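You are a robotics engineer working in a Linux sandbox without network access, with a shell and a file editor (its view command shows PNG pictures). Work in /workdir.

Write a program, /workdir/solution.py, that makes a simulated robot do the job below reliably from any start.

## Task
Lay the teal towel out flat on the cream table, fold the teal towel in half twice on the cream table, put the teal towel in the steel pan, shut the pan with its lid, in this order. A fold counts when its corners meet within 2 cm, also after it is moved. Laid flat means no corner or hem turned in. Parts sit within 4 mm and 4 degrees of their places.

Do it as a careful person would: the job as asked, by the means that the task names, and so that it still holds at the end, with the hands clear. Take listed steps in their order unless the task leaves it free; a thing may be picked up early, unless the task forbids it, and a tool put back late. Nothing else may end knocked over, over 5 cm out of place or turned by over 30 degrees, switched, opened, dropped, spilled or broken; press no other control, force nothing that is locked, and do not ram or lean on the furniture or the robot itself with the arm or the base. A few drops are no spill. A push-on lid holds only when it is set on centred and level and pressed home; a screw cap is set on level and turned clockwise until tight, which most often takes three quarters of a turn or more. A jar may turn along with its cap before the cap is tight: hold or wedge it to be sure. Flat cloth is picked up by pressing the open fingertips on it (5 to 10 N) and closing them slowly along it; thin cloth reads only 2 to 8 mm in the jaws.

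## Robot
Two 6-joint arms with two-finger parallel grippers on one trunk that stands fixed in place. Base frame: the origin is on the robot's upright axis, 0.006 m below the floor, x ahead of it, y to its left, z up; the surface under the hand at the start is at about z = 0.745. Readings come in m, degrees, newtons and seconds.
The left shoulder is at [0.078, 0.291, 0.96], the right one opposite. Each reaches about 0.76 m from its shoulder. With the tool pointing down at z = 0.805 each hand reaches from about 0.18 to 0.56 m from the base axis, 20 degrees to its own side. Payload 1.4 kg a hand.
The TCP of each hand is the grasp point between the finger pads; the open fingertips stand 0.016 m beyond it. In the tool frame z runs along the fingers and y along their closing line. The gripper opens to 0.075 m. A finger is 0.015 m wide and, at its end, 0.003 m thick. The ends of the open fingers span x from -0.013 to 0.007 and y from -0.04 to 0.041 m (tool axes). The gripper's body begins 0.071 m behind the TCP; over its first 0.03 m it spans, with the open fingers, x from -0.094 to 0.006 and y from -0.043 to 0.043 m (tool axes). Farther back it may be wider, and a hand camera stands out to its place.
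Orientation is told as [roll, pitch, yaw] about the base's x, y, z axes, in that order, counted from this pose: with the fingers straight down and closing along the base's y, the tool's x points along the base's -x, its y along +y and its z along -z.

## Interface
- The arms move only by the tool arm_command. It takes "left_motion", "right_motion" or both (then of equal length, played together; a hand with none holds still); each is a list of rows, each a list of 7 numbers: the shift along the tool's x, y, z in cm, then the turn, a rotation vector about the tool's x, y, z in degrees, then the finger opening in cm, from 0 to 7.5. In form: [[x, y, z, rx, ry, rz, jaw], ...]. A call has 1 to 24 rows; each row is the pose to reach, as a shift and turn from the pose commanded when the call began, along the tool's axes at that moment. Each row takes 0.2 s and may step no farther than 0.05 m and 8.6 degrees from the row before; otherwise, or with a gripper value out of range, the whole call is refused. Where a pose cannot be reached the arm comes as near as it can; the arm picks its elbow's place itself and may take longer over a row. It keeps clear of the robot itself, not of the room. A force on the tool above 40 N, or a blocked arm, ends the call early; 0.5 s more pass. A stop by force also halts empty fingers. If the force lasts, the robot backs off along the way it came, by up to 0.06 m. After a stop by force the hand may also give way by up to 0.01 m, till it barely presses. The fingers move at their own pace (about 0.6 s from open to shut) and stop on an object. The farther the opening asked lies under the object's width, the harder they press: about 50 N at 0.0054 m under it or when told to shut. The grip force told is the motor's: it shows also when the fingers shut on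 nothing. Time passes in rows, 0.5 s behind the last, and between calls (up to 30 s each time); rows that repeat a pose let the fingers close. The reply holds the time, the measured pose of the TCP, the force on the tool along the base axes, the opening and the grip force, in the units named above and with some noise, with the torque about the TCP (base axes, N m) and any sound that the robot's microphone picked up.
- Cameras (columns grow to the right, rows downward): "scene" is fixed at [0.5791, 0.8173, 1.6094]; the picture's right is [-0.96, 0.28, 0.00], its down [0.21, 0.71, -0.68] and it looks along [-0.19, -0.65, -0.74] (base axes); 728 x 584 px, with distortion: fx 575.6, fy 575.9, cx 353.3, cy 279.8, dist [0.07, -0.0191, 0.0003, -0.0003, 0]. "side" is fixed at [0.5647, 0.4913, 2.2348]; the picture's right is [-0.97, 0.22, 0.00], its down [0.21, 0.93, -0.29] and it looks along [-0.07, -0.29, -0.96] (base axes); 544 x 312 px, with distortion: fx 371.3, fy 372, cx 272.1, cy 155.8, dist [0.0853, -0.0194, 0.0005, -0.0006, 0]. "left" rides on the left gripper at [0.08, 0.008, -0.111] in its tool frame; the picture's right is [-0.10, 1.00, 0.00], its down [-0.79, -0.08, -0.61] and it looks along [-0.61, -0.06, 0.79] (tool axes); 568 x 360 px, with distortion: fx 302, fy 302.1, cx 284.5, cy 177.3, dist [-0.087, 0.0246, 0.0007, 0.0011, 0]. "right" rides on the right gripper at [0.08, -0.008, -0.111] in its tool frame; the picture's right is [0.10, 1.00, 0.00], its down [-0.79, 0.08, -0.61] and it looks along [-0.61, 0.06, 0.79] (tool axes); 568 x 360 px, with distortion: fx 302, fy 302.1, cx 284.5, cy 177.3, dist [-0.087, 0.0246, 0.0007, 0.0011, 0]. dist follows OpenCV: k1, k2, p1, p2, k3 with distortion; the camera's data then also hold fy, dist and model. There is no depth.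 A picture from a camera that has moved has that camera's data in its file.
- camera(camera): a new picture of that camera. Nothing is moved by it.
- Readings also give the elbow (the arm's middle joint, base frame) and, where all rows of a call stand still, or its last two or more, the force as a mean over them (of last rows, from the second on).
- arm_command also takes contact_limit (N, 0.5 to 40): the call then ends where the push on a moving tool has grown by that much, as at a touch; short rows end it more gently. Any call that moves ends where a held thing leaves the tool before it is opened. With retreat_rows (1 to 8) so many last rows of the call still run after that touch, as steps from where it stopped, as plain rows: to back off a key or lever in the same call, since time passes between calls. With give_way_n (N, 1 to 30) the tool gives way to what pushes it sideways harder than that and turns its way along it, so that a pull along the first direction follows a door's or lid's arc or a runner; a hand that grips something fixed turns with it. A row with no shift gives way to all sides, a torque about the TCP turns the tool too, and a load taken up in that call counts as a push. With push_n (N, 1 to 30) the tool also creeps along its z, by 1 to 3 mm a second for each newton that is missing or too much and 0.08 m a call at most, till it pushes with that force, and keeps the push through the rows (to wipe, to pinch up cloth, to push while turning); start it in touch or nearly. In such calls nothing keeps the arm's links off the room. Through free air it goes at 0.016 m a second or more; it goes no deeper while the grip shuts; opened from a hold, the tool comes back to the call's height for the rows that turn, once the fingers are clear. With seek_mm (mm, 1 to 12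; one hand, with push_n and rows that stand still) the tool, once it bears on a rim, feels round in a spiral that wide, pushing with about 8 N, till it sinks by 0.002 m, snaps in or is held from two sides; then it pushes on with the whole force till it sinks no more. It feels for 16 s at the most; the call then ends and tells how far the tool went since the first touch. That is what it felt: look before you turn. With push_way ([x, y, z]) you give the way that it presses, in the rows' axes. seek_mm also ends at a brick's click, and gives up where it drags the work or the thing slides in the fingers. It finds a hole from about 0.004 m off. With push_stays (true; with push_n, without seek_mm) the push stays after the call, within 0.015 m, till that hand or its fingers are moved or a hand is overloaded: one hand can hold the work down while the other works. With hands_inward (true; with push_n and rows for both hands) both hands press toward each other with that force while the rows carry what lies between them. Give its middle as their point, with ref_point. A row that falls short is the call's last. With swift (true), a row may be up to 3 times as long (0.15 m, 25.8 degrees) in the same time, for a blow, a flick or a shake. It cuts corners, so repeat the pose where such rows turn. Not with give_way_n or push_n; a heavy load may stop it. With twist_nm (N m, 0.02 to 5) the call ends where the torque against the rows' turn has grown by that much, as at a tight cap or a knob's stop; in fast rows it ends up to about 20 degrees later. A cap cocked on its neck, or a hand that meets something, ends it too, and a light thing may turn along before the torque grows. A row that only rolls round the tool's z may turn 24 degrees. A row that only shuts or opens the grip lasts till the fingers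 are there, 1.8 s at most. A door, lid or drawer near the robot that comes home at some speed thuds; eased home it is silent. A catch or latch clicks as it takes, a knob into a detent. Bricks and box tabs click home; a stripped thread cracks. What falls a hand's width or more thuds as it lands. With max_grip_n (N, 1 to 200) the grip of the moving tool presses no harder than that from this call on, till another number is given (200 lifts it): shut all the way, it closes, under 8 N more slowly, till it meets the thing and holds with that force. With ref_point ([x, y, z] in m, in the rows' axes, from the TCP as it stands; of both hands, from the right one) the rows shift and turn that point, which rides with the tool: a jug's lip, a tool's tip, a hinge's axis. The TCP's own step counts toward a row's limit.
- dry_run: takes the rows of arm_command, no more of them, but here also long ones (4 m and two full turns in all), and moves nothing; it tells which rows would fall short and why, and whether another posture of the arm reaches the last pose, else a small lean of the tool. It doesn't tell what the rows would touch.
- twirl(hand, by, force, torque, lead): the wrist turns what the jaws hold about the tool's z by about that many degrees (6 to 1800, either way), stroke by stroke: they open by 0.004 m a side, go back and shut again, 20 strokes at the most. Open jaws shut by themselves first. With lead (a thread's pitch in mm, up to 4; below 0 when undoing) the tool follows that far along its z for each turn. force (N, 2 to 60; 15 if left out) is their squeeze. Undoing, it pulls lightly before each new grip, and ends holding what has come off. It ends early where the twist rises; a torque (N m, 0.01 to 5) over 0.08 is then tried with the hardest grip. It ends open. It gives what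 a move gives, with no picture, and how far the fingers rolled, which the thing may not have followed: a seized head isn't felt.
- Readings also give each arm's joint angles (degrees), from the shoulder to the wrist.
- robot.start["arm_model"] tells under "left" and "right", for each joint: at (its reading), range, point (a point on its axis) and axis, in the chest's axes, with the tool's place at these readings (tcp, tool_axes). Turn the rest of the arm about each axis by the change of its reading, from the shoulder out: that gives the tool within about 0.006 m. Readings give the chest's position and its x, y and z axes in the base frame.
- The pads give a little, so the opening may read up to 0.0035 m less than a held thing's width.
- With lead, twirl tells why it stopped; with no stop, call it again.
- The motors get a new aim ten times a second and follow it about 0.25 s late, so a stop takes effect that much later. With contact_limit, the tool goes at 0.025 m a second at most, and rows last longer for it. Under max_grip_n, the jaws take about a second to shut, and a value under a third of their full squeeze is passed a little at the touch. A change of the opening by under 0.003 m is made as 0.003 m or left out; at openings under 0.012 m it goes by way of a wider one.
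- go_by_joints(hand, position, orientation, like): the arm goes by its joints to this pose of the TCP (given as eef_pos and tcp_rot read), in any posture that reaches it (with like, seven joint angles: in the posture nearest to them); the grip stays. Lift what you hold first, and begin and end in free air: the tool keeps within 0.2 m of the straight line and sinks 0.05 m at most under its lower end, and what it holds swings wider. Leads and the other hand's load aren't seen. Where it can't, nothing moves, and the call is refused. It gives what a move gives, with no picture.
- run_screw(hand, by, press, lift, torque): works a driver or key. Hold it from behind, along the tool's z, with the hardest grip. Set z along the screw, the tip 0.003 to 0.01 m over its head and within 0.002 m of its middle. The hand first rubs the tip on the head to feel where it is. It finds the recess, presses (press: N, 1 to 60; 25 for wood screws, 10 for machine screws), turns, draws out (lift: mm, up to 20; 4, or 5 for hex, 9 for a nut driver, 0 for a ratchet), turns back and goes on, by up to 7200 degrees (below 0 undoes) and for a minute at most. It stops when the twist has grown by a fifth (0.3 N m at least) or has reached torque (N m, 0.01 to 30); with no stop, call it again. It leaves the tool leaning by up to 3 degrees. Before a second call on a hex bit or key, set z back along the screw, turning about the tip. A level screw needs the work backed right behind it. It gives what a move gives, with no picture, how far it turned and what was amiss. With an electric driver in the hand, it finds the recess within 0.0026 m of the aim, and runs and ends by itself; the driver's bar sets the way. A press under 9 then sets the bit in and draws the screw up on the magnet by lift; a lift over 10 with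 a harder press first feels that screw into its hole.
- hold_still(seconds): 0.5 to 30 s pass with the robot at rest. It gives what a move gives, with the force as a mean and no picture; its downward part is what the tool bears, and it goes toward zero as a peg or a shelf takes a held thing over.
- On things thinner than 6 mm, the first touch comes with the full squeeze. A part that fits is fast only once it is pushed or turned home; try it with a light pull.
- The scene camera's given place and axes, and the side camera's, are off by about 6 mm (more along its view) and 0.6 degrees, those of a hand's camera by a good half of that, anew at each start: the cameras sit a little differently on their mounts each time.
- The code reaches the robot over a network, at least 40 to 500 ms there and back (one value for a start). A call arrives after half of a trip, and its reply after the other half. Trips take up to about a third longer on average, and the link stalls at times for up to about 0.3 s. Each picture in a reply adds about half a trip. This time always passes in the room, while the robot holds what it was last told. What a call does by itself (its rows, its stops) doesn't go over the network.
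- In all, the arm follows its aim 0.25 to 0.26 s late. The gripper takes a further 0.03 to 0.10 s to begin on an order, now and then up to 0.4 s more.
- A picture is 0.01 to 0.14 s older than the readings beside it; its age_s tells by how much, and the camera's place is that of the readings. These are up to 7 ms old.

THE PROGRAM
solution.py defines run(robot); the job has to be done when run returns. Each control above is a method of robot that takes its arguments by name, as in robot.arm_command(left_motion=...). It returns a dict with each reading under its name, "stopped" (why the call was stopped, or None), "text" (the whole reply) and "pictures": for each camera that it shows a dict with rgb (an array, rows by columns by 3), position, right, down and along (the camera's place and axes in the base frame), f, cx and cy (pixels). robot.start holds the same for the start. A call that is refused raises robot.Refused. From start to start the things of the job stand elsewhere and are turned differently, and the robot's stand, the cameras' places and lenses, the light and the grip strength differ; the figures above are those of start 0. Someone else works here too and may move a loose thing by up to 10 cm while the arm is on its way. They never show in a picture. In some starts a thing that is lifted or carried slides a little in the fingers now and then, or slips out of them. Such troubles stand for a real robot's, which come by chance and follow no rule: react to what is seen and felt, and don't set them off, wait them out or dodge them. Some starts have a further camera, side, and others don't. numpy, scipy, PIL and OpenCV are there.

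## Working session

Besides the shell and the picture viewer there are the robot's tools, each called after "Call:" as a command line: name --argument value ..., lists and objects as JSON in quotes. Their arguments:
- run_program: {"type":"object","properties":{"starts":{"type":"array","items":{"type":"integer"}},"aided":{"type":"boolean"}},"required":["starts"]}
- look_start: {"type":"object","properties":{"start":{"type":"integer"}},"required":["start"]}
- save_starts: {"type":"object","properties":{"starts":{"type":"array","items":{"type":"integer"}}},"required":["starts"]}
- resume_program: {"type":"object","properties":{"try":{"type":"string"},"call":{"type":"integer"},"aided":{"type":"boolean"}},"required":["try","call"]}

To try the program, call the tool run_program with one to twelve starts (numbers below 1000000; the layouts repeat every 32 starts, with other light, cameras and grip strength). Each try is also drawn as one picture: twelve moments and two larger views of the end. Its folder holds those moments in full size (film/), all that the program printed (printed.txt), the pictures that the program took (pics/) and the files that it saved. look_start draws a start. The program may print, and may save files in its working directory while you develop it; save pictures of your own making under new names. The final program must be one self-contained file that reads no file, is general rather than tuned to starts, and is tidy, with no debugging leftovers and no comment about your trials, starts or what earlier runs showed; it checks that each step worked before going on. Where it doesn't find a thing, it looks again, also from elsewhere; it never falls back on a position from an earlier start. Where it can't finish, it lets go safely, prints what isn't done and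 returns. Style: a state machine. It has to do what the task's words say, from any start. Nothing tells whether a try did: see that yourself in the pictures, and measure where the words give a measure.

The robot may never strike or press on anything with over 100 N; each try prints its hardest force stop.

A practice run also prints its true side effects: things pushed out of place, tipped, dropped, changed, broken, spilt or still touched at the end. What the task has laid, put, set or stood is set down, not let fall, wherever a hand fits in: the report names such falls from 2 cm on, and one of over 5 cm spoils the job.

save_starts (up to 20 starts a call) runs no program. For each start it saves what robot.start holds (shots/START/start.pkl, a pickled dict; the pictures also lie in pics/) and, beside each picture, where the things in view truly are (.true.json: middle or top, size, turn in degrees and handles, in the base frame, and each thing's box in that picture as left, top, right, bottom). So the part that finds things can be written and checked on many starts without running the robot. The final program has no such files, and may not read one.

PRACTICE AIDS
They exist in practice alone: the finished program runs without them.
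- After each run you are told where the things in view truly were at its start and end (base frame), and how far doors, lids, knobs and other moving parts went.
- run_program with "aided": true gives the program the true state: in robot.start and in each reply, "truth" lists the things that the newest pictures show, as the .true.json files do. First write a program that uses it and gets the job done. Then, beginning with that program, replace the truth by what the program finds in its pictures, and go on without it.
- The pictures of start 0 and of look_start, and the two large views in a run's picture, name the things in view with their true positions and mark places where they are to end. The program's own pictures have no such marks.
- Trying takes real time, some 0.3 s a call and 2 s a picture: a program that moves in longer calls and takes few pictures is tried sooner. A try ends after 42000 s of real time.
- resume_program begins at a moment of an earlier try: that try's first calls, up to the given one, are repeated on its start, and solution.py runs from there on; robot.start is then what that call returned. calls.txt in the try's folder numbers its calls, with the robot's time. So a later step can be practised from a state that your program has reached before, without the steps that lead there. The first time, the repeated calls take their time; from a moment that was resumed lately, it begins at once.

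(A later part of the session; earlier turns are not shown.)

```bash
cd /workdir; cat src/75_lid.py src/32_table.py; cat dev/ed.py; cat dev/job.py; cat dev/build.sh
```

```text
# ---------------------------------------------------------------- handling the lid

@dataclass
class LidMove:
    """One hand takes the lid by its knob with this grip and sets it down at the goal."""
    cost: float
    hand: str
    grip: Pose
    goal: Pose


class Lid:
    """Moving the lid about the table and onto the pan."""

    KNOB_HEIGHT, LIP_HEIGHT, LOW, HIGH = 0.032, 0.008, 0.023, 0.085
    KNOB_WIDTHS = (0.022, 0.036)

    def __init__(self, body, scene, hands):
        self.body, self.scene, self.hands = body, scene, hands
        self.held = None        # the lid's pose in the hand
        self.taken_from = None  # where it lay when it was picked up

    def knob_pose(self, place, yaw, lean):
        return Pose(place.p + UP * self.KNOB_HEIGHT, tool_axes(place.yaw + yaw * DEG, lean * DEG))

    def grips(self, place):
        """How awkward each grip (hand, yaw on the lid, lean; in degrees) is that can be made at a place."""
        found = {}
        for hand, yaw, lean in itertools.product(HANDS, range(0, 360, 15), range(0, 49, 8)):
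            pose = self.knob_pose(place, yaw, lean)
            if (all(self.body.reaches(hand, pose.shifted(UP * rise), 5 * DEG) for rise in (-0.01, 0.04))
                    and self.scene.gap_to_things(pose, JAW_OPEN, ["pan"]) > 0.008):
                sway, roll = np.abs(posture_for(hand, pose)[4:])
                found[hand, yaw, lean] = lean * DEG + 0.5 * sway + 0.1 * roll
        return found

    def plan(self, place, goal, here, there):
        """The easiest move between two places with these grips; a half turn of the lid makes no difference."""
        moves = [(cost + there[hand, (yaw + flip) % 360, lean] + 0.1 * abs(wrap(goal.yaw + flip * DEG - place.yaw)),
                  hand, yaw, lean, flip)
                 for (hand, yaw, lean), cost in here.items() for flip in (0, 180) if (hand, (yaw + flip) % 360, lean) in there]
        if not moves:
            return None
        cost, hand, yaw, lean, flip = min(moves)
        return LidMove(cost, hand, self.knob_pose(place, yaw, lean), level_pose(goal.p, goal.p[2], goal.yaw + flip * DEG))

    def plan_parking(self, site, towel):
        """A move that takes the lid away from the site; None if it is as well placed as it can be."""
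        scene, lid = self.scene, self.scene.places["lid"]
        centre, size, angle = cv2.minAreaRect((1000 * towel.cells).astype(np.float32))
        heap = (level_pose(np.array(centre) / 1000, 0, angle * DEG), np.array(size) / 2000)

        def costs(centres, twist):
            rim = centres[:, None] + border((0, 0), lid.yaw + twist, OUTER_HALF)
            to_site, to_edge = outside(site, TOWEL_HALF, rim).min(axis=1), -outside(scene.table, TABLE_HALF, rim).max(axis=1)
            lacks = [(4, 0.025 - to_site), (1, 0.11 - to_site), (1.5, 0.015 - to_edge), (10, -0.04 - to_edge),
                     (0.05, length(centres - lid.p[:2])), (0.3, length(centres - SHOULDER["left"][:2]) - 0.43)]
            free = np.minimum(outside(*heap, rim), outside(scene.places["pan"], OUTER_HALF, rim)).min(axis=1) > 0.01
            return sum(weight * np.maximum(lack, 0) for weight, lack in lacks) + 0.02 * abs(twist), free

        grid = plan_grid(SHOULDER["left"], 0, 0.64, 0.015).reshape(-1, 2)
        grid = grid[(length(grid - SHOULDER["left"][:2]) < 0.62) & (outside(scene.table, TABLE_HALF, grid) < -0.07)]
        options = []
        for twist in np.arange(-90, 90, 7.5) * DEG:
            cost, free = costs(grid, twist)
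            options += [(value, *point, twist) for value, point in zip(cost[free], grid[free])]
        as_it_is, here = costs(lid.p[None, :2], 0.0)[0][0], self.grips(lid)
        for cost, x, y, twist in sorted(options)[:160:4]:
            if cost > as_it_is - 0.035:
                break
            goal = level_pose((x, y), scene.table_z, lid.yaw + twist)
            move = self.plan(lid, goal, here, self.grips(goal))
            if move:
                return move
        return None

    def seat(self):
        """Where the lid is when it shuts the pan."""
        return self.scene.places["pan"].shifted(UP * (FRAMES["pan"].height - self.LIP_HEIGHT))

    def plan_to_pan(self):
        lid = self.scene.places["lid"]
        return self.plan(lid, self.seat(), self.grips(lid), self.grips(self.seat()))

    def plan_relay(self):
        """A move to between the hands, which leaves the lid turned as the next move wants it."""
        scene, lid, seat = self.scene, self.scene.places["lid"], self.seat()
        centres = plan_grid((0.45, 0.05), 0, 0.3, 0.01).reshape(-1, 2)
        here, on_pan = self.grips(lid), self.grips(seat)
        options = []
        for yaw in seat.yaw + np.arange(0, 180, 15) * DEG:
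            rim = centres[:, None] + border((0, 0), yaw, OUTER_HALF)
            free = centres[(outside(seat, OUTER_HALF, centres) > 0.21) & (centres[:, 0] > 0.36)
                           & (outside(scene.table, TABLE_HALF, rim).max(axis=1) < 0)]
            goal = level_pose(free[length(free - [0.3, -0.02]).argmin()], scene.table_z, yaw)
            there = self.grips(goal)
            first, second = self.plan(lid, goal, here, there), self.plan(goal, seat, there, on_pan)
            if first:
                options.append((first.cost + 3 * (second.cost if second else 10), first))
        if not options:
            raise StepFailed("the lid is out of reach")
        return min(options, key=lambda option: option[0])[1]

    def look_from_above(self, hand, grip, name, place):
        """A thing's place as seen from just above a grip on it, where the arm errs as it will at the grip."""
        body, known = self.body, self.scene.places[name]
        above = body.reaching_pose(hand, grip.to_base(TIP) + UP * 0.1, grip.axes)
        body.travel({hand: posture_for(hand, above), OTHER[hand]: rest_posture(OTHER[hand], 40 * DEG)}, JAW_OPEN)
        if not self.scene.locate(name, [body.look(hand)]):
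            self.scene.find(name)
            body.go_to(hand, above)
        seen = self.scene.places[name]
        if length(seen.p - known.p) > 0.02:
            raise StepFailed(f"the {name} has been moved")
        return level_pose(seen.p, place.p[2], place.yaw + wrap(seen.yaw - place.yaw, np.pi))

    def grasp(self, hand, grip):
        body = self.body
        body.sink(hand, grip, 0.065, (0.045, 0.025, 0.01, 0.0))
        body.play({hand: [(None, 0.035), (None, 0.0), (None, 0.0)]}, max_grip_n=50)
        if not self.KNOB_WIDTHS[0] < body.opening(hand) < self.KNOB_WIDTHS[1]:
            self.release(hand)
            raise StepFailed("the fingers missed the lid's knob")

    def take(self, move):
        """Grip the knob and lift the lid a little."""
        body, hand, known = self.body, move.hand, self.scene.places["lid"]
        lid = self.look_from_above(hand, move.grip, "lid", known)
        self.grasp(hand, move.grip.shifted(lid.p - known.p))
        self.held, self.taken_from = body.pose(hand).inverse() @ lid, lid
        self.held.p[1] = 0.0
        self.hands.guide({hand: [body.aimed_pose(hand).shifted(UP * self.LOW)]}, 0.3)

    def check_hold(self, hand):
        """See by the hand's camera whether the lid has turned in the fingers."""
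        picture, pose = self.body.look(hand), self.body.pose(hand)
        guess = pose @ self.held
        fits = [refine_place([picture], "lid", guess @ level_pose((0, 0), 0, twist * DEG), (14, 8, 4, 3), free=True)
                for twist in (0, -7, 7)]
        place, share = max(fits, key=lambda fit: fit[1])
        dbg_lid("in_hand", place, share, guess)
        if share > self.scene.LIKELY:
            self.held = self.held @ level_pose((0, 0), 0, wrap(place.yaw - guess.yaw))

    def swing(self, hand, goal, height):
        """Carry the lid level to over the goal, at that height over the table."""
        body, grip = self.body, self.held.inverse()
        start = body.aimed_pose(hand) @ self.held
        ends = [posture_for(hand, place @ grip) for place in (start, goal)]
        rough = (ends[1][0] - ends[1][5]) - (ends[0][0] - ends[0][5])
        twist = rough + wrap(goal.yaw - start.yaw - rough)
        poses = []
        for share in np.linspace(0, 1, 12):
            pose = level_pose(start.p + share * (goal.p - start.p), self.scene.table_z + height, start.yaw + share * twist) @ grip
            outward = unit(at_height(pose.p - SHOULDER[hand], 0))
            detours = (pose.shifted(outward * way) for way in sorted(np.arange(-0.1, 0.2, 0.01), key=abs))
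            poses.append(next((p for p in detours if body.reaches(hand, p)), pose))
        self.hands.guide({hand: poses}, 0.5)

    def release(self, hand):
        self.open_gently(hand)
        self.rise(hand)

    def open_gently(self, hand):
        self.body.play({hand: [(None, self.body.opening(hand) + 0.006), (None, 0.06), (None, 0.06)]})

    def rise(self, hand):
        for way in (0.05, 0.06):
            pose = self.body.aimed_pose(hand)
            self.body.move({hand: [(self.body.reaching_pose(hand, pose.to_base(TIP) + UP * way, pose.axes), None)]}, 0.4)

    def set_down(self, hand, goal, height):
        self.swing(hand, goal, height)
        self.scene.places["lid"] = goal
        self.body.play({hand: [(goal.shifted(-0.003 * UP) @ self.held.inverse(), None)]}, 0.15)
        self.release(hand)

    def shift(self, move):
        """Move the lid to another place on the table."""
        self.take(move)
        self.set_down(move.hand, move.goal, self.LOW)

    def put_back(self, hand):
        if self.held is not None:
            self.set_down(hand, self.taken_from, self.HIGH)

    def lies_on_table(self):
        """Whether the lid is seen beside the pan, near its last place."""
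        scene, centre = self.scene, self.scene.places["lid"].p
        if not scene.locate("lid", [scene.view(scene.nearer_hand(centre), centre, 0.45)]):
            return False
        lid = scene.places["lid"]
        return outside(scene.places["pan"], OUTER_HALF, border(lid.p, lid.yaw, OUTER_HALF)).min() > -0.01

    def knob_over_pan(self):
        """The knob's place if the lid lies on the pan or leans on it, else None."""
        pan = self.scene.places["pan"]
        pictures = self.scene.tour("right", [(self.seat().p, 3)]) + [self.scene.view("right", pan.p, 0.45)]
        knob = find_knob(pictures, pan.p, pan.p[2] + np.arange(0.03, 0.115, 0.005))
        return knob if knob is not None and knob[2] > pan.p[2] + 0.048 else None

    def take_off(self, knob, spot):
        """Take a lid that lies askew to this spot of the table, which sets it level."""
        body, hand = self.body, "right"
        grip = body.reaching_pose(hand, knob - 0.018 * UP, tool_axes(bearing(knob - SHOULDER[hand])))
        body.go_to(hand, grip.shifted(0.1 * UP), JAW_OPEN)
        self.grasp(hand, grip)
        self.held, self.taken_from = None, None
        high = self.scene.table_z + 0.15
        self.hands.carry({hand: [at_height(knob, high), at_height(spot, high), at_height(spot, self.scene.table_z + 0.014)]}, 0.3)
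        self.scene.places["lid"] = level_pose(spot, self.scene.table_z, 0)
        self.release(hand)

    def bear_down(self, hand, force, strokes):
        """Push the lid down through strokes (x, y, twist); gives the height at which it ends."""
        pose = self.body.aimed_pose(hand)
        rows = [(pose @ self.held @ level_pose((x, y), 0, twist) @ self.held.inverse(), None) for x, y, twist in strokes]
        self.body.play({hand: rows}, 0.1, push_n=force, push_way=(-pose.axes[2]).tolist())
        if not self.body.holds(hand):
            raise StepFailed("the lid slipped out of the fingers")
        return self.body.pose(hand).p[2]

    def rest(self, hand, place):
        """Set the lid on the pan's rim, over that place; gives the height at which it rests."""
        self.body.sink(hand, place @ self.held.inverse(), None, self.LIP_HEIGHT + np.array([0.012, 0.004, -0.004]))
        return self.bear_down(hand, 3, [(0, 0, 0)] * 7)

    def slide_home(self, hand, seat, way, on_rim):
        """From short of its seat, rub the lid sideways until its lip sinks between the long walls; then slide it along."""
        self.hands.ease_off(hand, on_rim + 0.012)
        sunk = on_rim - self.rest(hand, seat @ level_pose((0, -way * 0.016), 0, 0))
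        for beat in (3, 4, 5, 6):
            if sunk < 0.003 or beat == 3:
                sunk = on_rim - self.bear_down(hand, 3, [((0.011 + 0.002 * beat) * np.sin(phase), 0, beat * DEG * np.sin(beat * phase))
                                                         for phase in np.arange(1, 17) * np.pi / 8])
                dbg_rel("rub", sunk, seat)
        deep_steps = 0
        for step in range(12):
            if deep_steps < 4:
                sunk = on_rim - self.bear_down(hand, 3, [(0.002 * (-1) ** step, way * 0.002, 0), (0, way * 0.004, 0)])
                deep_steps += sunk > 0.0063
        dbg_rel("slid", sunk, seat)
        strain = (self.body.aimed_pose(hand).p - self.body.pose(hand).p) @ seat.axes
        self.bear_down(hand, 15, [(*-strain[:2], 0)] * 6)
        self.bear_down(hand, 3, [(0, 0, 0)] * 6)

    def feel_glass(self, hand, grip):
        """Let go of the knob and press the fingertips on the glass around it; gives the height at which they stop.

        With the knob in the fingers, the play in the joints blurs this height too much.
        """
        body, jaw = self.body, 0.06
        self.open_gently(hand)
        self.hands.ease_off(hand, grip.p[2] + 0.03, jaw)
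        body.sink(hand, grip, jaw, (0.04, 0.02, 0.008, -0.004))
        body.play({hand: [(None, jaw)] * 12}, push_n=8, push_way=(-grip.axes[2]).tolist())
        height = body.pose(hand).p[2]
        self.hands.ease_off(hand, grip.p[2] + 0.045, jaw)
        return height

    def shut(self, move):
        """Rest the lid askew on the pan to feel its height there, then work it in until it is lower by its lip."""
        body, hand = self.body, move.hand
        seat = self.look_from_above(hand, move.goal @ self.scene.places["lid"].inverse() @ move.grip, "pan", move.goal)
        self.take(move)
        if self.scene.has_moved("pan"):
            raise StepFailed("the pan has been moved")
        self.swing(hand, seat, self.HIGH)
        askew = max((seat @ level_pose((0, 0), 0, twist * DEG) for twist in (-12, 12)),
                    key=lambda place: slack(posture_for(hand, place @ self.held.inverse())))
        on_rim, probe = self.rest(hand, askew), seat @ self.held.inverse()
        grip = Pose(body.pose(hand).p, (askew @ self.held.inverse()).axes)
        glass = self.feel_glass(hand, Pose(at_height(grip.p, probe.p[2] + self.LIP_HEIGHT), probe.axes))
        dbg_rel("glass", glass - self.scene.table_z, seat)
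        for way in (1, -1, 1, -1):
            self.grasp(hand, grip)
            self.check_hold(hand)
            self.slide_home(hand, seat, way, on_rim)
            grip = Pose(at_height(body.pose(hand).p, probe.p[2]), (seat @ self.held.inverse()).axes)
            sunk = glass - self.feel_glass(hand, Pose(grip.p, probe.axes))
            dbg_rel("felt", sunk, seat)
            if 0.006 < sunk < 0.012:
                self.rise(hand)
                return
        self.grasp(hand, grip)
        raise StepFailed("the lid didn't sink into the pan")


# ---------------------------------------------------------------- finding the table and a place to work

TOWEL_HALF = np.array([0.15, 0.225])


def table_votes(picture, points, places):
    """For each point: 1 if the picture shows the table's colour there, -1 if another, 0 if it can't tell."""
    covered = cv2.dilate(picture.hidden | picture.towel, disc(4))
    pixels = picture.project(points)
    for name, place in places.items():
        corners = place.to_base(np.vstack([box_corners(box) for box in SOLIDS[name]]))
        if picture.camera.from_base(corners)[:, 2].min() > 0.05:
            cv2.fillConvexPoly(covered, cv2.convexHull(picture.project(corners).astype(np.int32)), 1)
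    seen = sample(covered, pixels, 1.0) == 0
    beside = seen & (np.min([outside(place, OUTER_HALF, points) for place in places.values()], axis=0) < 0.06)
    if beside.sum() < 20:
        return np.zeros(seen.shape)
    colour = np.log(sample(picture.smooth, pixels) + 4)
    colour -= np.median(colour[beside], axis=0)
    return seen * np.where((colour.mean(axis=-1) > -0.7) & (np.ptp(colour, axis=-1) < 0.12), 1.0, -1.0)


def find_table(pictures, places):
    """The rectangle that covers most of the table's colour; far off, where a wall may look alike, it counts little."""
    z = places["lid"].p[2]
    grid = plan_grid((0.4, 0), 0, 1.0, 0.0125)
    votes = np.clip(sum(table_votes(picture, at_height(grid, z), places) for picture in pictures), -2, 2)
    votes[(votes < 0) & np.all(np.abs(grid) < DECK[1, :2] + 0.03, axis=-1)] = 0
    middle = (places["lid"].p + places["pan"].p) / 2
    behind = (grid - middle[:2]) @ leftward(unit(places["pan"].p - middle)) > 0.1
    cells, weights = grid[votes != 0], (votes * np.where(behind & (votes > 0), 0.02, 1))[votes != 0]
    cell, best = 0.005, (-np.inf, None)
    for angle in bearing(places["lid"].p - middle) + np.arange(-140, -40) * DEG:
        frame = level_pose(middle, z, angle)
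        counts, steps, _ = np.histogram2d(*frame.from_base(at_height(cells, z))[:, :2].T,
                                          np.arange(-1.2, 1.2, cell), weights=weights)
        _, top, _, (column, row) = cv2.minMaxLoc(cv2.blur(counts, (2 * TABLE_HALF[::-1] / cell).round().astype(int).tolist()))
        if top > best[0]:
            best = (top, level_pose(frame.to_base([steps[row], steps[column], 0]), z, angle))
    return best[1]


def choose_site(table, pan):
    """Where to spread the towel (x across it, y along it): in easy reach, clear of the pan, with room for the lid."""
    centres = plan_grid((0.45, 0.05), 0, 0.3, 0.01)[:, 24:42].reshape(-1, 2)
    best = (np.inf, None)
    for yaw in np.arange(-40, 41, 5) * DEG:
        rim = centres[:, None] + np.vstack([border((0, 0), yaw, TOWEL_HALF), border((0, 0), yaw, TOWEL_HALF / 2)[::4]])
        to_pan, to_edge = outside(pan, OUTER_HALF, rim).min(axis=1), -outside(table, TABLE_HALF, rim).max(axis=1)
        to_lid = TABLE_HALF[1] - 2 * OUTER_HALF[0] - table.from_base(at_height(rim, 0))[..., 1].max(axis=1)
        lacks = [(10, 0.03 - to_pan), (1, 0.06 - to_pan), (10, 0.015 - to_edge), (2, 0.04 - to_edge),
                 (4, 0.03 - to_lid), (0.7, 0.08 - to_lid), (5, 0.265 - rim[..., 0].min(axis=1)),
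                 (0.3, centres[:, 0] - 0.42), (0.3, np.abs(centres[:, 1] - 0.02))]
        for hand in HANDS:
            hem = centres + SIDE[hand] * TOWEL_HALF[1] * leftward(heading(yaw))
            lacks.append((2, length(hem - SHOULDER[hand][:2]) - 0.43))
        cost = sum(weight * np.maximum(lack, 0) for weight, lack in lacks) + 0.2 * abs(yaw)
        if cost.min() < best[0]:
            best = (cost.min(), level_pose(centres[cost.argmin()], table.p[2], yaw))
    return best[1]
import glob
def F(k): return glob.glob(f'/workdir/src/{k}_*.py')[0] if isinstance(k,int) or k=='00' else '/workdir/'+k
def sub(f,a,b,n=1):
    f=F(f);s=open(f).read();assert a in s,(f,a);open(f,'w').write(s.replace(a,b,n))
def put(f,head,new):
    """replace the def/class that starts with head by new"""
    f=F(f);L=open(f).read().split('\n');k=[i for i,l in enumerate(L) if l.lstrip().startswith(head)];assert len(k)==1,(head,k);i=k[0];ind=len(L[i])-len(L[i].lstrip());j=i+1
    while j<len(L) and (not L[j].strip() or len(L[j])-len(L[j].lstrip())>ind): j+=1
    while not L[j-1].strip(): j-=1
    open(f,'w').write('\n'.join(L[:i]+new.strip('\n').split('\n')+L[j:]) if new else '\n'.join(L[:i-1]+L[j:]))
def add(f,new): open(F(f),'a').write(new)

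# ======== job harness
import io as _io
JOB=None
def dbg(*a): print('    ',ROBOT.n,*[np.round(x,4).tolist() if isinstance(x,(np.ndarray,float)) else x for x in a])
def mm(v): return np.round(np.asarray(v,float)*1000).astype(int).tolist()
def true_corners(): return np.array(TRUTH['towel']['own_corners']) if 'towel' in TRUTH else np.zeros((4,3))
def truth_line():
    if 'towel' not in TRUTH: return ''
    c=true_corners()-UP*JOB.scene.table_z;d=length(c[:,None,:2]-c[None,:,:2])
    if d.max()<.08: JOB.z4=c[:,2];k=np.argsort(c[:,2]);return f"GAP {d.max()*1000:.0f} {mm(c[k]-np.r_[c[:,:2].mean(0),0])} at {mm(c[:,:2].mean(0))}"
    if max(d[1,2],d[0,3])<.06: return f"gaps {mm((c[1]-c[2])*np.sign(c[1,2]-c[2,2]))} {mm((c[0]-c[3])*np.sign(c[0,2]-c[3,2]))} at {mm(c[[1,0]])}"
    return f"open {TRUTH['towel']['lies_open']} {mm(c)}"
def err(name,place):
    if name not in TRUTH: return f"{name} {mm(place.p)} {place.yaw/DEG:.1f}"
    T=TRUTH[name];c=np.array(T.get('centre') or T['top']);h={'lid':.02,'pan':.03,'table':0}[name]
    return f"{name} err {mm(place.to_base([0,0,h])-c)} {wrap(place.yaw/DEG-T['yaw']-90*(name=='table'),180):.1f}"
def dbg_lid(tag,place,share,guess): dbg(tag,err('lid',place),f"tilt {np.arccos(min(1,place.axes[2,2]))/DEG:.1f}/{TRUTH.get('lid',{}).get('tilt')} share {share:.2f} z {mm(place.p[2]-JOB.scene.table_z)} guess",err('lid',guess))
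def dbg_shape(s): dbg('shape',mm(s.centre),f'yaw {s.yaw/DEG:.0f} area {s.outline.area:.3f}','size',mm(s.size),'w',mm(s.widths),'l',mm(s.lengths),'ang',[round(a/DEG) for a in s.angles.values()],'rag',mm(s.raggedness),'|',truth_line())
def dbg_end(tag,angle):
    if 'towel' not in TRUTH: return dbg(tag,JOB.body.opening('right'))
    ROBOT.camera(camera='right');c=true_corners()-UP*JOB.scene.table_z
    if tag=='up': JOB.order=np.argsort(JOB.z4)
    c=c[getattr(JOB,'order',np.arange(4))];w=heading(angle);d=c[:,:2]-c[:,:2].mean(0)
    dbg(tag,f"o{JOB.body.opening('right')*1000:.1f} GAP {length(d[:,None]-d).max()*1000:.0f}",mm(np.c_[d@leftward(w),-d@w,c[:,2]]))
def dbg_final():
    if 'lid' in TRUTH: L,P=TRUTH['lid'],TRUTH['pan'];dbg('LID',mm(np.array(L['centre'])-P['centre']),wrap(L['yaw']-P['yaw'],180),'tilt',L['tilt'],truth_line())
class _P(_pk.Pickler):
    def persistent_id(s,o):
        if o is ROBOT: return 'ROBOT'
        if isinstance(o,type) and globals().get(o.__name__) is o and o.__module__==Job.__module__: return o.__name__
class _U(_pk.Unpickler):
    def persistent_load(s,k): return globals()[k]
def snapshot(job):
    import zlib
    for p in job.body.lenses.values(): p.rgb=p.hidden=None
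    f=_io.BytesIO();o=job.shape and job.shape.outline
    if o: keep=o.grid,o.mask;o.grid=o.mask=None
    _P(f).dump(job)
    if o: o.grid,o.mask=keep
    with open('snaps.pkl','ab') as g: _pk.dump((ROBOT.n,zlib.compress(f.getvalue())),g)
def _wrap(name):
    fn=getattr(Job,name)
    def go(self):
        if name in globals().get('STOP_AT',()) or ROBOT.t>globals().get('MAX_T',1500): print(ROBOT.n,'stop at',name);snapshot(self);return State.DONE
        snapshot(self);print(ROBOT.n,f't{ROBOT.t:.0f}',name.upper(),[round(self.body.opening(h)*1000,1) for h in HANDS if self.body.jaw[h]<.002] or '')
        try: nxt=fn(self)
        except StepFailed as e:
            print('   FAILED at',ROBOT.n,' < '.join(f'{f.name}:{f.lineno}' for f in _tb.extract_tb(e.__traceback__)[:0:-1]));raise
        if 'after' in globals(): nxt=after(self,name,nxt)
        if name=='calibrate': dbg(*[err(n,p) for n,p in self.scene.places.items()],err('table',self.scene.table))
        if name=='clear_site': dbg('site',mm(self.site.p[:2]),round(self.site.yaw/DEG),'lid gap',mm(outside(self.site,TOWEL_HALF,border(self.scene.places['lid'].p,self.scene.places['lid'].yaw,OUTER_HALF)).min()))
        if name in('grab','take_tail','take_flap','take_hem') and 'towel' in TRUTH:
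            ROBOT.camera(camera='scene');dbg('held',*[(h[0],int(length(true_corners()-self.body.tip(h)).argmin()),mm(length(true_corners()-self.body.tip(h)).min())) for h in HANDS if self.body.holds(h)])
        return nxt
    setattr(Job,name,go)
_loc=Scene.locate
def _locate(self,name,pictures):
    old=self.places[name];ok=_loc(self,name,pictures);share=refine_place(pictures,name,self.places[name],(2,))[1];moved=length(old.p-self.places[name].p)
    if not ok or share<.7 or moved>.008 or pictures[0].name!='scene': dbg('locate',pictures[0].name,ok,f'{share:.2f} moved',mm(moved),err(name,self.places[name]))
    return ok
Scene.locate=_locate
@logged
def run(robot):
    global JOB
    for s in State:
        if hasattr(Job,s.name.lower()): _wrap(s.name.lower())
    if 'SNAP' in globals():
        import zlib
        JOB=_U(_io.BytesIO(zlib.decompress(SNAP))).load();JOB.body.wait(.5)
        if 'tweak' in globals(): tweak(JOB)
    else: JOB=Job(robot)
    JOB.run()

def dbg_rel(tag,v,seat):
    if 'lid' not in TRUTH: return dbg(tag,v)
    ROBOT.camera(camera='right');L,P=TRUTH['lid'],TRUTH['pan'];d=np.array(L['centre'])-P['centre']
    dbg(tag,v,f"{mm(d@seat.axes)} {wrap(L['yaw']-P['yaw'],180):.0f} t{L['tilt']}")

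def dbg_held(hand,out):
    if 'towel' not in TRUTH: return dbg('held2',JOB.body.opening(hand))
    c=true_corners()-JOB.body.tip(hand);ax=JOB.body.pose(hand).axes;k=np.argsort(length(c))
    if length(c[k[2]])>.1: k=k[:2];JOB.pair=k[np.argsort(-c[k]@ax[:,2])]
    dbg('held2',f"o{JOB.body.opening(hand)*1000:.1f}",mm(-c[JOB.pair]@ax))


def dbg_pair(corner,out,side,a,low):
    t=''
    if 'towel' in TRUTH:
        c=true_corners();c=c[np.argsort(length(c[:,:2]-corner))[:2]];c=c[np.argsort(c[:,2])][:,:2]-corner;t=mm(np.c_[c@side,c@out])
    dbg('pair',mm(a),low if low is None else mm(low),t)
def dbg_stack(v,shape,end):
    t=''
    if 'towel' in TRUTH and end==JOB.end:
        c=true_corners();c=c[np.argsort(c[:,2])][:,:2];d=c-c[:2].mean(0);t=f"true {mm(spread(c))} {mm(np.c_[d@shape.across,end*d@shape.along])}"
    dbg('stack',mm(v),t)
#!/bin/bash
cd /workdir; cat src/*.py > solution.py
if [ -n "$1" ]; then cat dev/harness.py "$@" >> solution.py; fi
python3 -m py_compile solution.py && echo built
python3 /workdir/dev/undef.py
```

```bash
cd /workdir; cp -r src dev/src_079; cat dev/t67.py; echo ------; cat dev/t57.py; echo ------; cat dev/t55.py; echo -----; cat dev/load.py; echo ----; cat dev/harness.py; cat dev/brief.py
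```

```text
exec(open('/workdir/dev/load.py').read())
for k in sys.argv[1:]:
 for run in runs(k):
    R=None
    for n in logs(run,'took 2'):
        job,R=job_at(run,n,R);b=job.body;z=job.scene.table_z
        T=lambda i:next((np.array(x['own_corners']) for x in R.c[i][2].get('truth') or [] if 'towel' in x['name']),None)
        hand='left' if R.c[n][2]['left_opening']<.03 else 'right'
        P=[i for i in range(n-8,n) if 'push_n' in R.c[i][1]];o=[]
        for i in P[:2]+[n]:
            b.readings=R.c[i][2];p=b.pose(hand);jaw=b.opening(hand);f=[p.to_base(TIP+[0,s*jaw/2,0]) for s in (1,-1)];f.sort(key=lambda q:q[2])
            if i==P[0]: C=T(i);k2=np.argsort(length(C-f[0]))[:2];k2=k2[np.argsort(C[k2,2])];out=unit((f[0]-f[1])[:2]);o.append(f"gap{1000*(f[0]-C[k2])[:,:2]@out//1} cz{(1000*(C[k2,2]-z))//1}")
            o.append(f"z{1000*(f[0][2]-z):3.0f}")
        d=-1000*(T(n)[k2]-b.tip(hand))@p.axes
        print(f"{run[9:]:2} {n:4} o{jaw*1000:4.1f}",*o,*d.round().astype(int))
------
exec(open('/workdir/dev/t56.py').read())
S=[o for o in O if eval(sys.argv[1])];res=[];mode=sys.argv[2]
for o in S:
    p=pic(o);out,side=frame(o);h=o['z']+(.003 if mode=='notch' else .008 if len(o['T'])==2 else .018);T=o['T'][:,:2]
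    try: c=Outline([p],h,T.mean(0),.12).corner(out+side,T.mean(0),.05);s=Stack(p,h,c,out,side)
    except StepFailed: continue
    if mode=='notch': o['m']=s.sticking_out(.15,.8);o['e']=np.ptp(np.array(o['m'])@side);o['g']=(T@side).max()-T[0]@side
    elif mode=='lat': o['m']=s.corners();o['e']=np.ptp(np.array(o['m'])@side);o['g']=(T[0]-T[1])@side
    else: o['m']=s.corners();o['e']=spread(o['m']);o['g']=spread(T)
    res.append(o)
G=np.array([[o['e'],o['g']] for o in res])*1000
for lo,hi in ((0,3),(3,6),(6,9),(9,12),(12,15),(15,18),(18,21),(21,25),(25,99)): print(lo,hi,':',*np.sort(G[(G[:,0]>=lo-.01)&(G[:,0]<hi-.01),1]).round().astype(int))
res.sort(key=lambda o:-abs(o['e']-max(0,o['g'])))
mont([(f"{o['run'][1:].replace('start','')} {o['n']} {o['e']*1000:.0f}/{o['g']*1000:.0f}",crop(o,o['m'])[...,::-1].copy()) for o in res[:16]],'/workdir/dev/t.png',8,200)
------
exec(open('/workdir/dev/load.py').read())
# collect steep pictures of stacked corners (2 or 4 layers) with truth
out=pickle.load(open('/workdir/dev/corners2.pkl','rb')) if os.path.exists('/workdir/dev/corners2.pkl') else []
for run in sum((runs(k) for k in sys.argv[1:]),[]):
    ns=logs(run,'FOLD_ONCE')
    if not ns or any(o['run']==run for o in out): continue
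    job,R=job_at(run,ns[0]);b=job.body;z=job.scene.table_z;T=None;rd=None
    for n,(name,kw,r) in enumerate(R.c):
        T=None
        for x in r.get('truth') or []:
            if 'towel' in x['name']:T=np.array(x['own_corners']);mid=np.array(x['centre']);op=x['lies_open']
            if x['name']=='steel pan':pan=np.array(x.get('centre') or x['top'])
        if 'right_opening' in r: rd=r
        if name!='camera' or kw['camera'] not in HANDS or T is None or n<ns[0] or min(rd[h+'_opening'] for h in HANDS)<.025 or T[:,2].max()>z+.05: continue
        D=length(T[:,None,:2]-T[:,:2])
        groups=[[0,1,2,3]] if D.max()<.06 else [[1,2],[0,3]] if max(D[1,2],D[0,3])<.04 and D[0,1]>.42 and op>.45 else []
        for g in groups:
            C=T[g];C=C[np.argsort(C[:,2])];p=picture_at(R,b,n);d=p.camera.p-C.mean(0);px=p.project(C.mean(0))
            if not(25<px[0]<543 and 25<px[1]<335) or p.hidden[int(px[1]),int(px[0])] or length(d)>.5: continue
            out.append(dict(run=run,n=n,T=C,mid=mid,z=z,hand=kw['camera'],raw=r['pictures'][kw['camera']],cam=(p.camera.p,p.camera.axes),hidden=np.packbits(p.hidden>0),inpan=length((mid-pan)[:2])<.08,dist=length(d),el=np.arcsin(unit(d)[2])/DEG,az=bearing(d)/DEG))
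pickle.dump(out,open('/workdir/dev/corners2.pkl','wb'))
print(len(out),Counter((len(o['T']),o['inpan'],int(o['dist']*20)/20,int(o['el']/15)*15) for o in out).most_common(16))
-----
import glob,pickle,json,sys,time
sys.path.insert(0,'/workdir/dev')
from mont import mont
for f in sorted(glob.glob('/workdir/src/*.py')): exec(compile(open(f).read(),f,'exec'))
np.set_printoptions(precision=3,suppress=True,linewidth=200)
SHOTS=sorted(int(f.split('/')[-1]) for f in glob.glob('/workdir/shots/*'))
def shot(s):
    d=pickle.load(open(f'/workdir/shots/{s}/start.pkl','rb'))
    t=json.load(open(f'/workdir/shots/{s}/pics/000_scene.true.json'))['things']
    return d,{x['name'].split()[-1]:x for x in t}
def rpose(d,h): return Pose(np.array(d[h+'_eef_pos']),Rotation.from_euler('xyz',d[h+'_tcp_rot'],degrees=True).as_matrix()@TOOL_DOWN)
def calls(run):
    out=[]
    with open(f'/workdir/runs/{run}/calls.pkl','rb') as f:
        while True:
            try: out.append(pickle.load(f))
            except EOFError: return out
def decode(r):
    r=dict(r);r['pictures']={k:dict(v,rgb=cv2.imdecode(v['rgb'],1)) for k,v in r['pictures'].items()};return r
class Replay:
    class Refused(Exception):pass
    def __init__(s,run):
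        s.c=calls(run);s.n=0;s.truth={};s.start=s.get(0)
    def get(s,n):
        r=decode(s.c[n][2])
        for x in r.get('truth') or []: s.truth[x['name'].split()[-1]]=x
        return r
    def __getattr__(s,name):
        def call(**kw):
            s.n+=1;assert s.c[s.n][0]==name,(s.n,name);return s.get(s.n)
        return call
def picture_at(R,b,n):
    k=n
    while 'left_eef_pos' not in R.c[k][2]:k-=1
    b.readings=R.c[k][2];R.n=n-1;p=b.look(R.c[n][1]['camera']);p.n=n;p.readings=b.readings;return p
import io,zlib,os,re
def snaps(run):
    out={}
    with open(f'/workdir/runs/{run}/snaps.pkl','rb') as f:
        while True:
            try:n,b=pickle.load(f);out[n]=b
            except EOFError:return out
class _U(pickle.Unpickler):
    def persistent_load(s,k): return s.R if k=='ROBOT' else globals()[k]
def job_at(run,n,R=None):
    S=snaps(run);k=max(x for x in S if x<=n);u=_U(io.BytesIO(zlib.decompress(S[k])));u.R=R or Replay(run);u.R.n=k;return u.load(),u.R
def runs(k): return [os.path.basename(d) for d in sorted(glob.glob(f'/workdir/runs/{k}_*'))]
def logs(run,word): return [int(m.group(1)) for m in re.finditer(r'^ *(\d+) (?:t\d+ )?'+word,open(f'/workdir/runs/{run}/log.txt').read(),re.M)]
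def pics(R,b,lo,hi): return [picture_at(R,b,n) for n in range(lo,hi+1) if R.c[n][0]=='camera']
dbg=dbg_lid=dbg_shape=dbg_end=lambda *a:None
----


# ======== development harness (not part of the final program)
import pickle as _pk, sys as _sys, time as _time, traceback as _tb
np.set_printoptions(precision=3, suppress=True, linewidth=220)
TRUTH = {}
class Logged:
    def __init__(s, robot):
        s.r = robot; s.start = robot.start; s.Refused = robot.Refused; s.n = 0; s.t = 0
        s.f = open('calls.pkl', 'wb'); s.keep('start', {}, robot.start)
    def keep(s, name, kw, r):
        for x in r.get('truth') or []: TRUTH[x['name'].split()[-1]] = x
        s.t = r.get('t', s.t)
        c = dict(r); c['pictures'] = {k: dict(v, rgb=cv2.imencode('.png', v['rgb'])[1]) for k, v in r.get('pictures', {}).items()}
        _pk.dump((name, kw, c), s.f); s.f.flush()
        if r.get('stopped') and 'as was asked' not in r['stopped'] and not ('push_n' in kw and 'left the tool' in r['stopped']): print('   STOP', s.n, r['stopped'].split(';')[0][11:100])
        for k in r:
            if any(w in k for w in ('sound', 'short', 'heard', 'note')): print('   NOTE', s.n, k, r[k])
    def __getattr__(s, name):
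        def call(**kw):
            s.n += 1; r = getattr(s.r, name)(**kw); s.keep(name, kw, r); return r
        return call
def logged(fn):
    def go(robot):
        global ROBOT
        out = _sys.stdout; _sys.stdout = open('log.txt', 'w', buffering=1); t0 = _time.time()
        try:
            ROBOT = Logged(robot); fn(ROBOT)
        except Exception:
            _tb.print_exc(file=_sys.stdout); out.write(_tb.format_exc()[-300:])
        finally:
            print('real', round(_time.time() - t0), 'cpu', round(_time.process_time())); _sys.stdout = out
    return go
import sys,glob,re
AB=dict(CALIBRATE='cal',CLEAR_SITE='cs',INSPECT='I',GRAB='G',TAKE_TAIL='t',HAND_OVER='h',STRETCH='S',TAKE_FLAP='flap',TAKE_HEM='hem',LAY_OUT='L',SMOOTH='sm',FOLD_ONCE='F1',FOLD_AGAIN='F2',RECOVER='',CHECK_FOLD='cf',CHECK_PAN='cp')
for f in sorted(glob.glob(f'/workdir/runs/{sys.argv[1]}_*/log.txt'),key=lambda f:int(f.split('start')[1].split('/')[0])):
    o=[]
    for l in open(f):
        m=re.match(r'(\d+) t(\d+) ([A-Z_]+)',l)
        if m:o.append(AB.get(m[3],m[3].lower())+('@'+m[1] if m[3] in('FOLD_ONCE','FOLD_AGAIN','STOW','SHUT_PAN','LAY_OUT') else ''))
        elif ' shape ' in l:
            t=l.split('| ')[1].strip();o[-1]+='('+(t.split()[1] if t.startswith(('open','GAP')) else t.split(' at')[0][5:].replace(' ','') if t else l.split('area ')[1].split()[0])+')'
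        elif ' stack ' in l:x=l.split();o[-1]+='<'+x[2]+('/'+x[4] if len(x)>4 else '')+'>'
        elif ' pair ' in l:x=l.split();o[-1]+=f'<{x[2]},{x[3][:2]}>'
        elif ' fold2 ' in l:o[-1]+='d'+l.split('depth ')[1].split()[0]
        elif ' took ' in l:o[-1]+='o%.1f'%(1000*float(l.split()[-1]))
        elif ' span ' in l:o[-1]+=l.split()[-1][1:4]
        elif 'FAILED' in l:o.append('!'+l.split()[2]+':'+l.split()[3].split(':')[0])
        elif ' laid ' in l and 'GAP' in l:o[-1]+='('+l.split()[4]+')'
        elif ' LID ' in l:o.append(re.sub(r' \[\[.*','',l.split('LID')[1].strip()))
        elif 'Error' in l:o.append(l.strip())
    print(f.split('start')[1].split('/')[0]+':',*[x for x in o if x])
```

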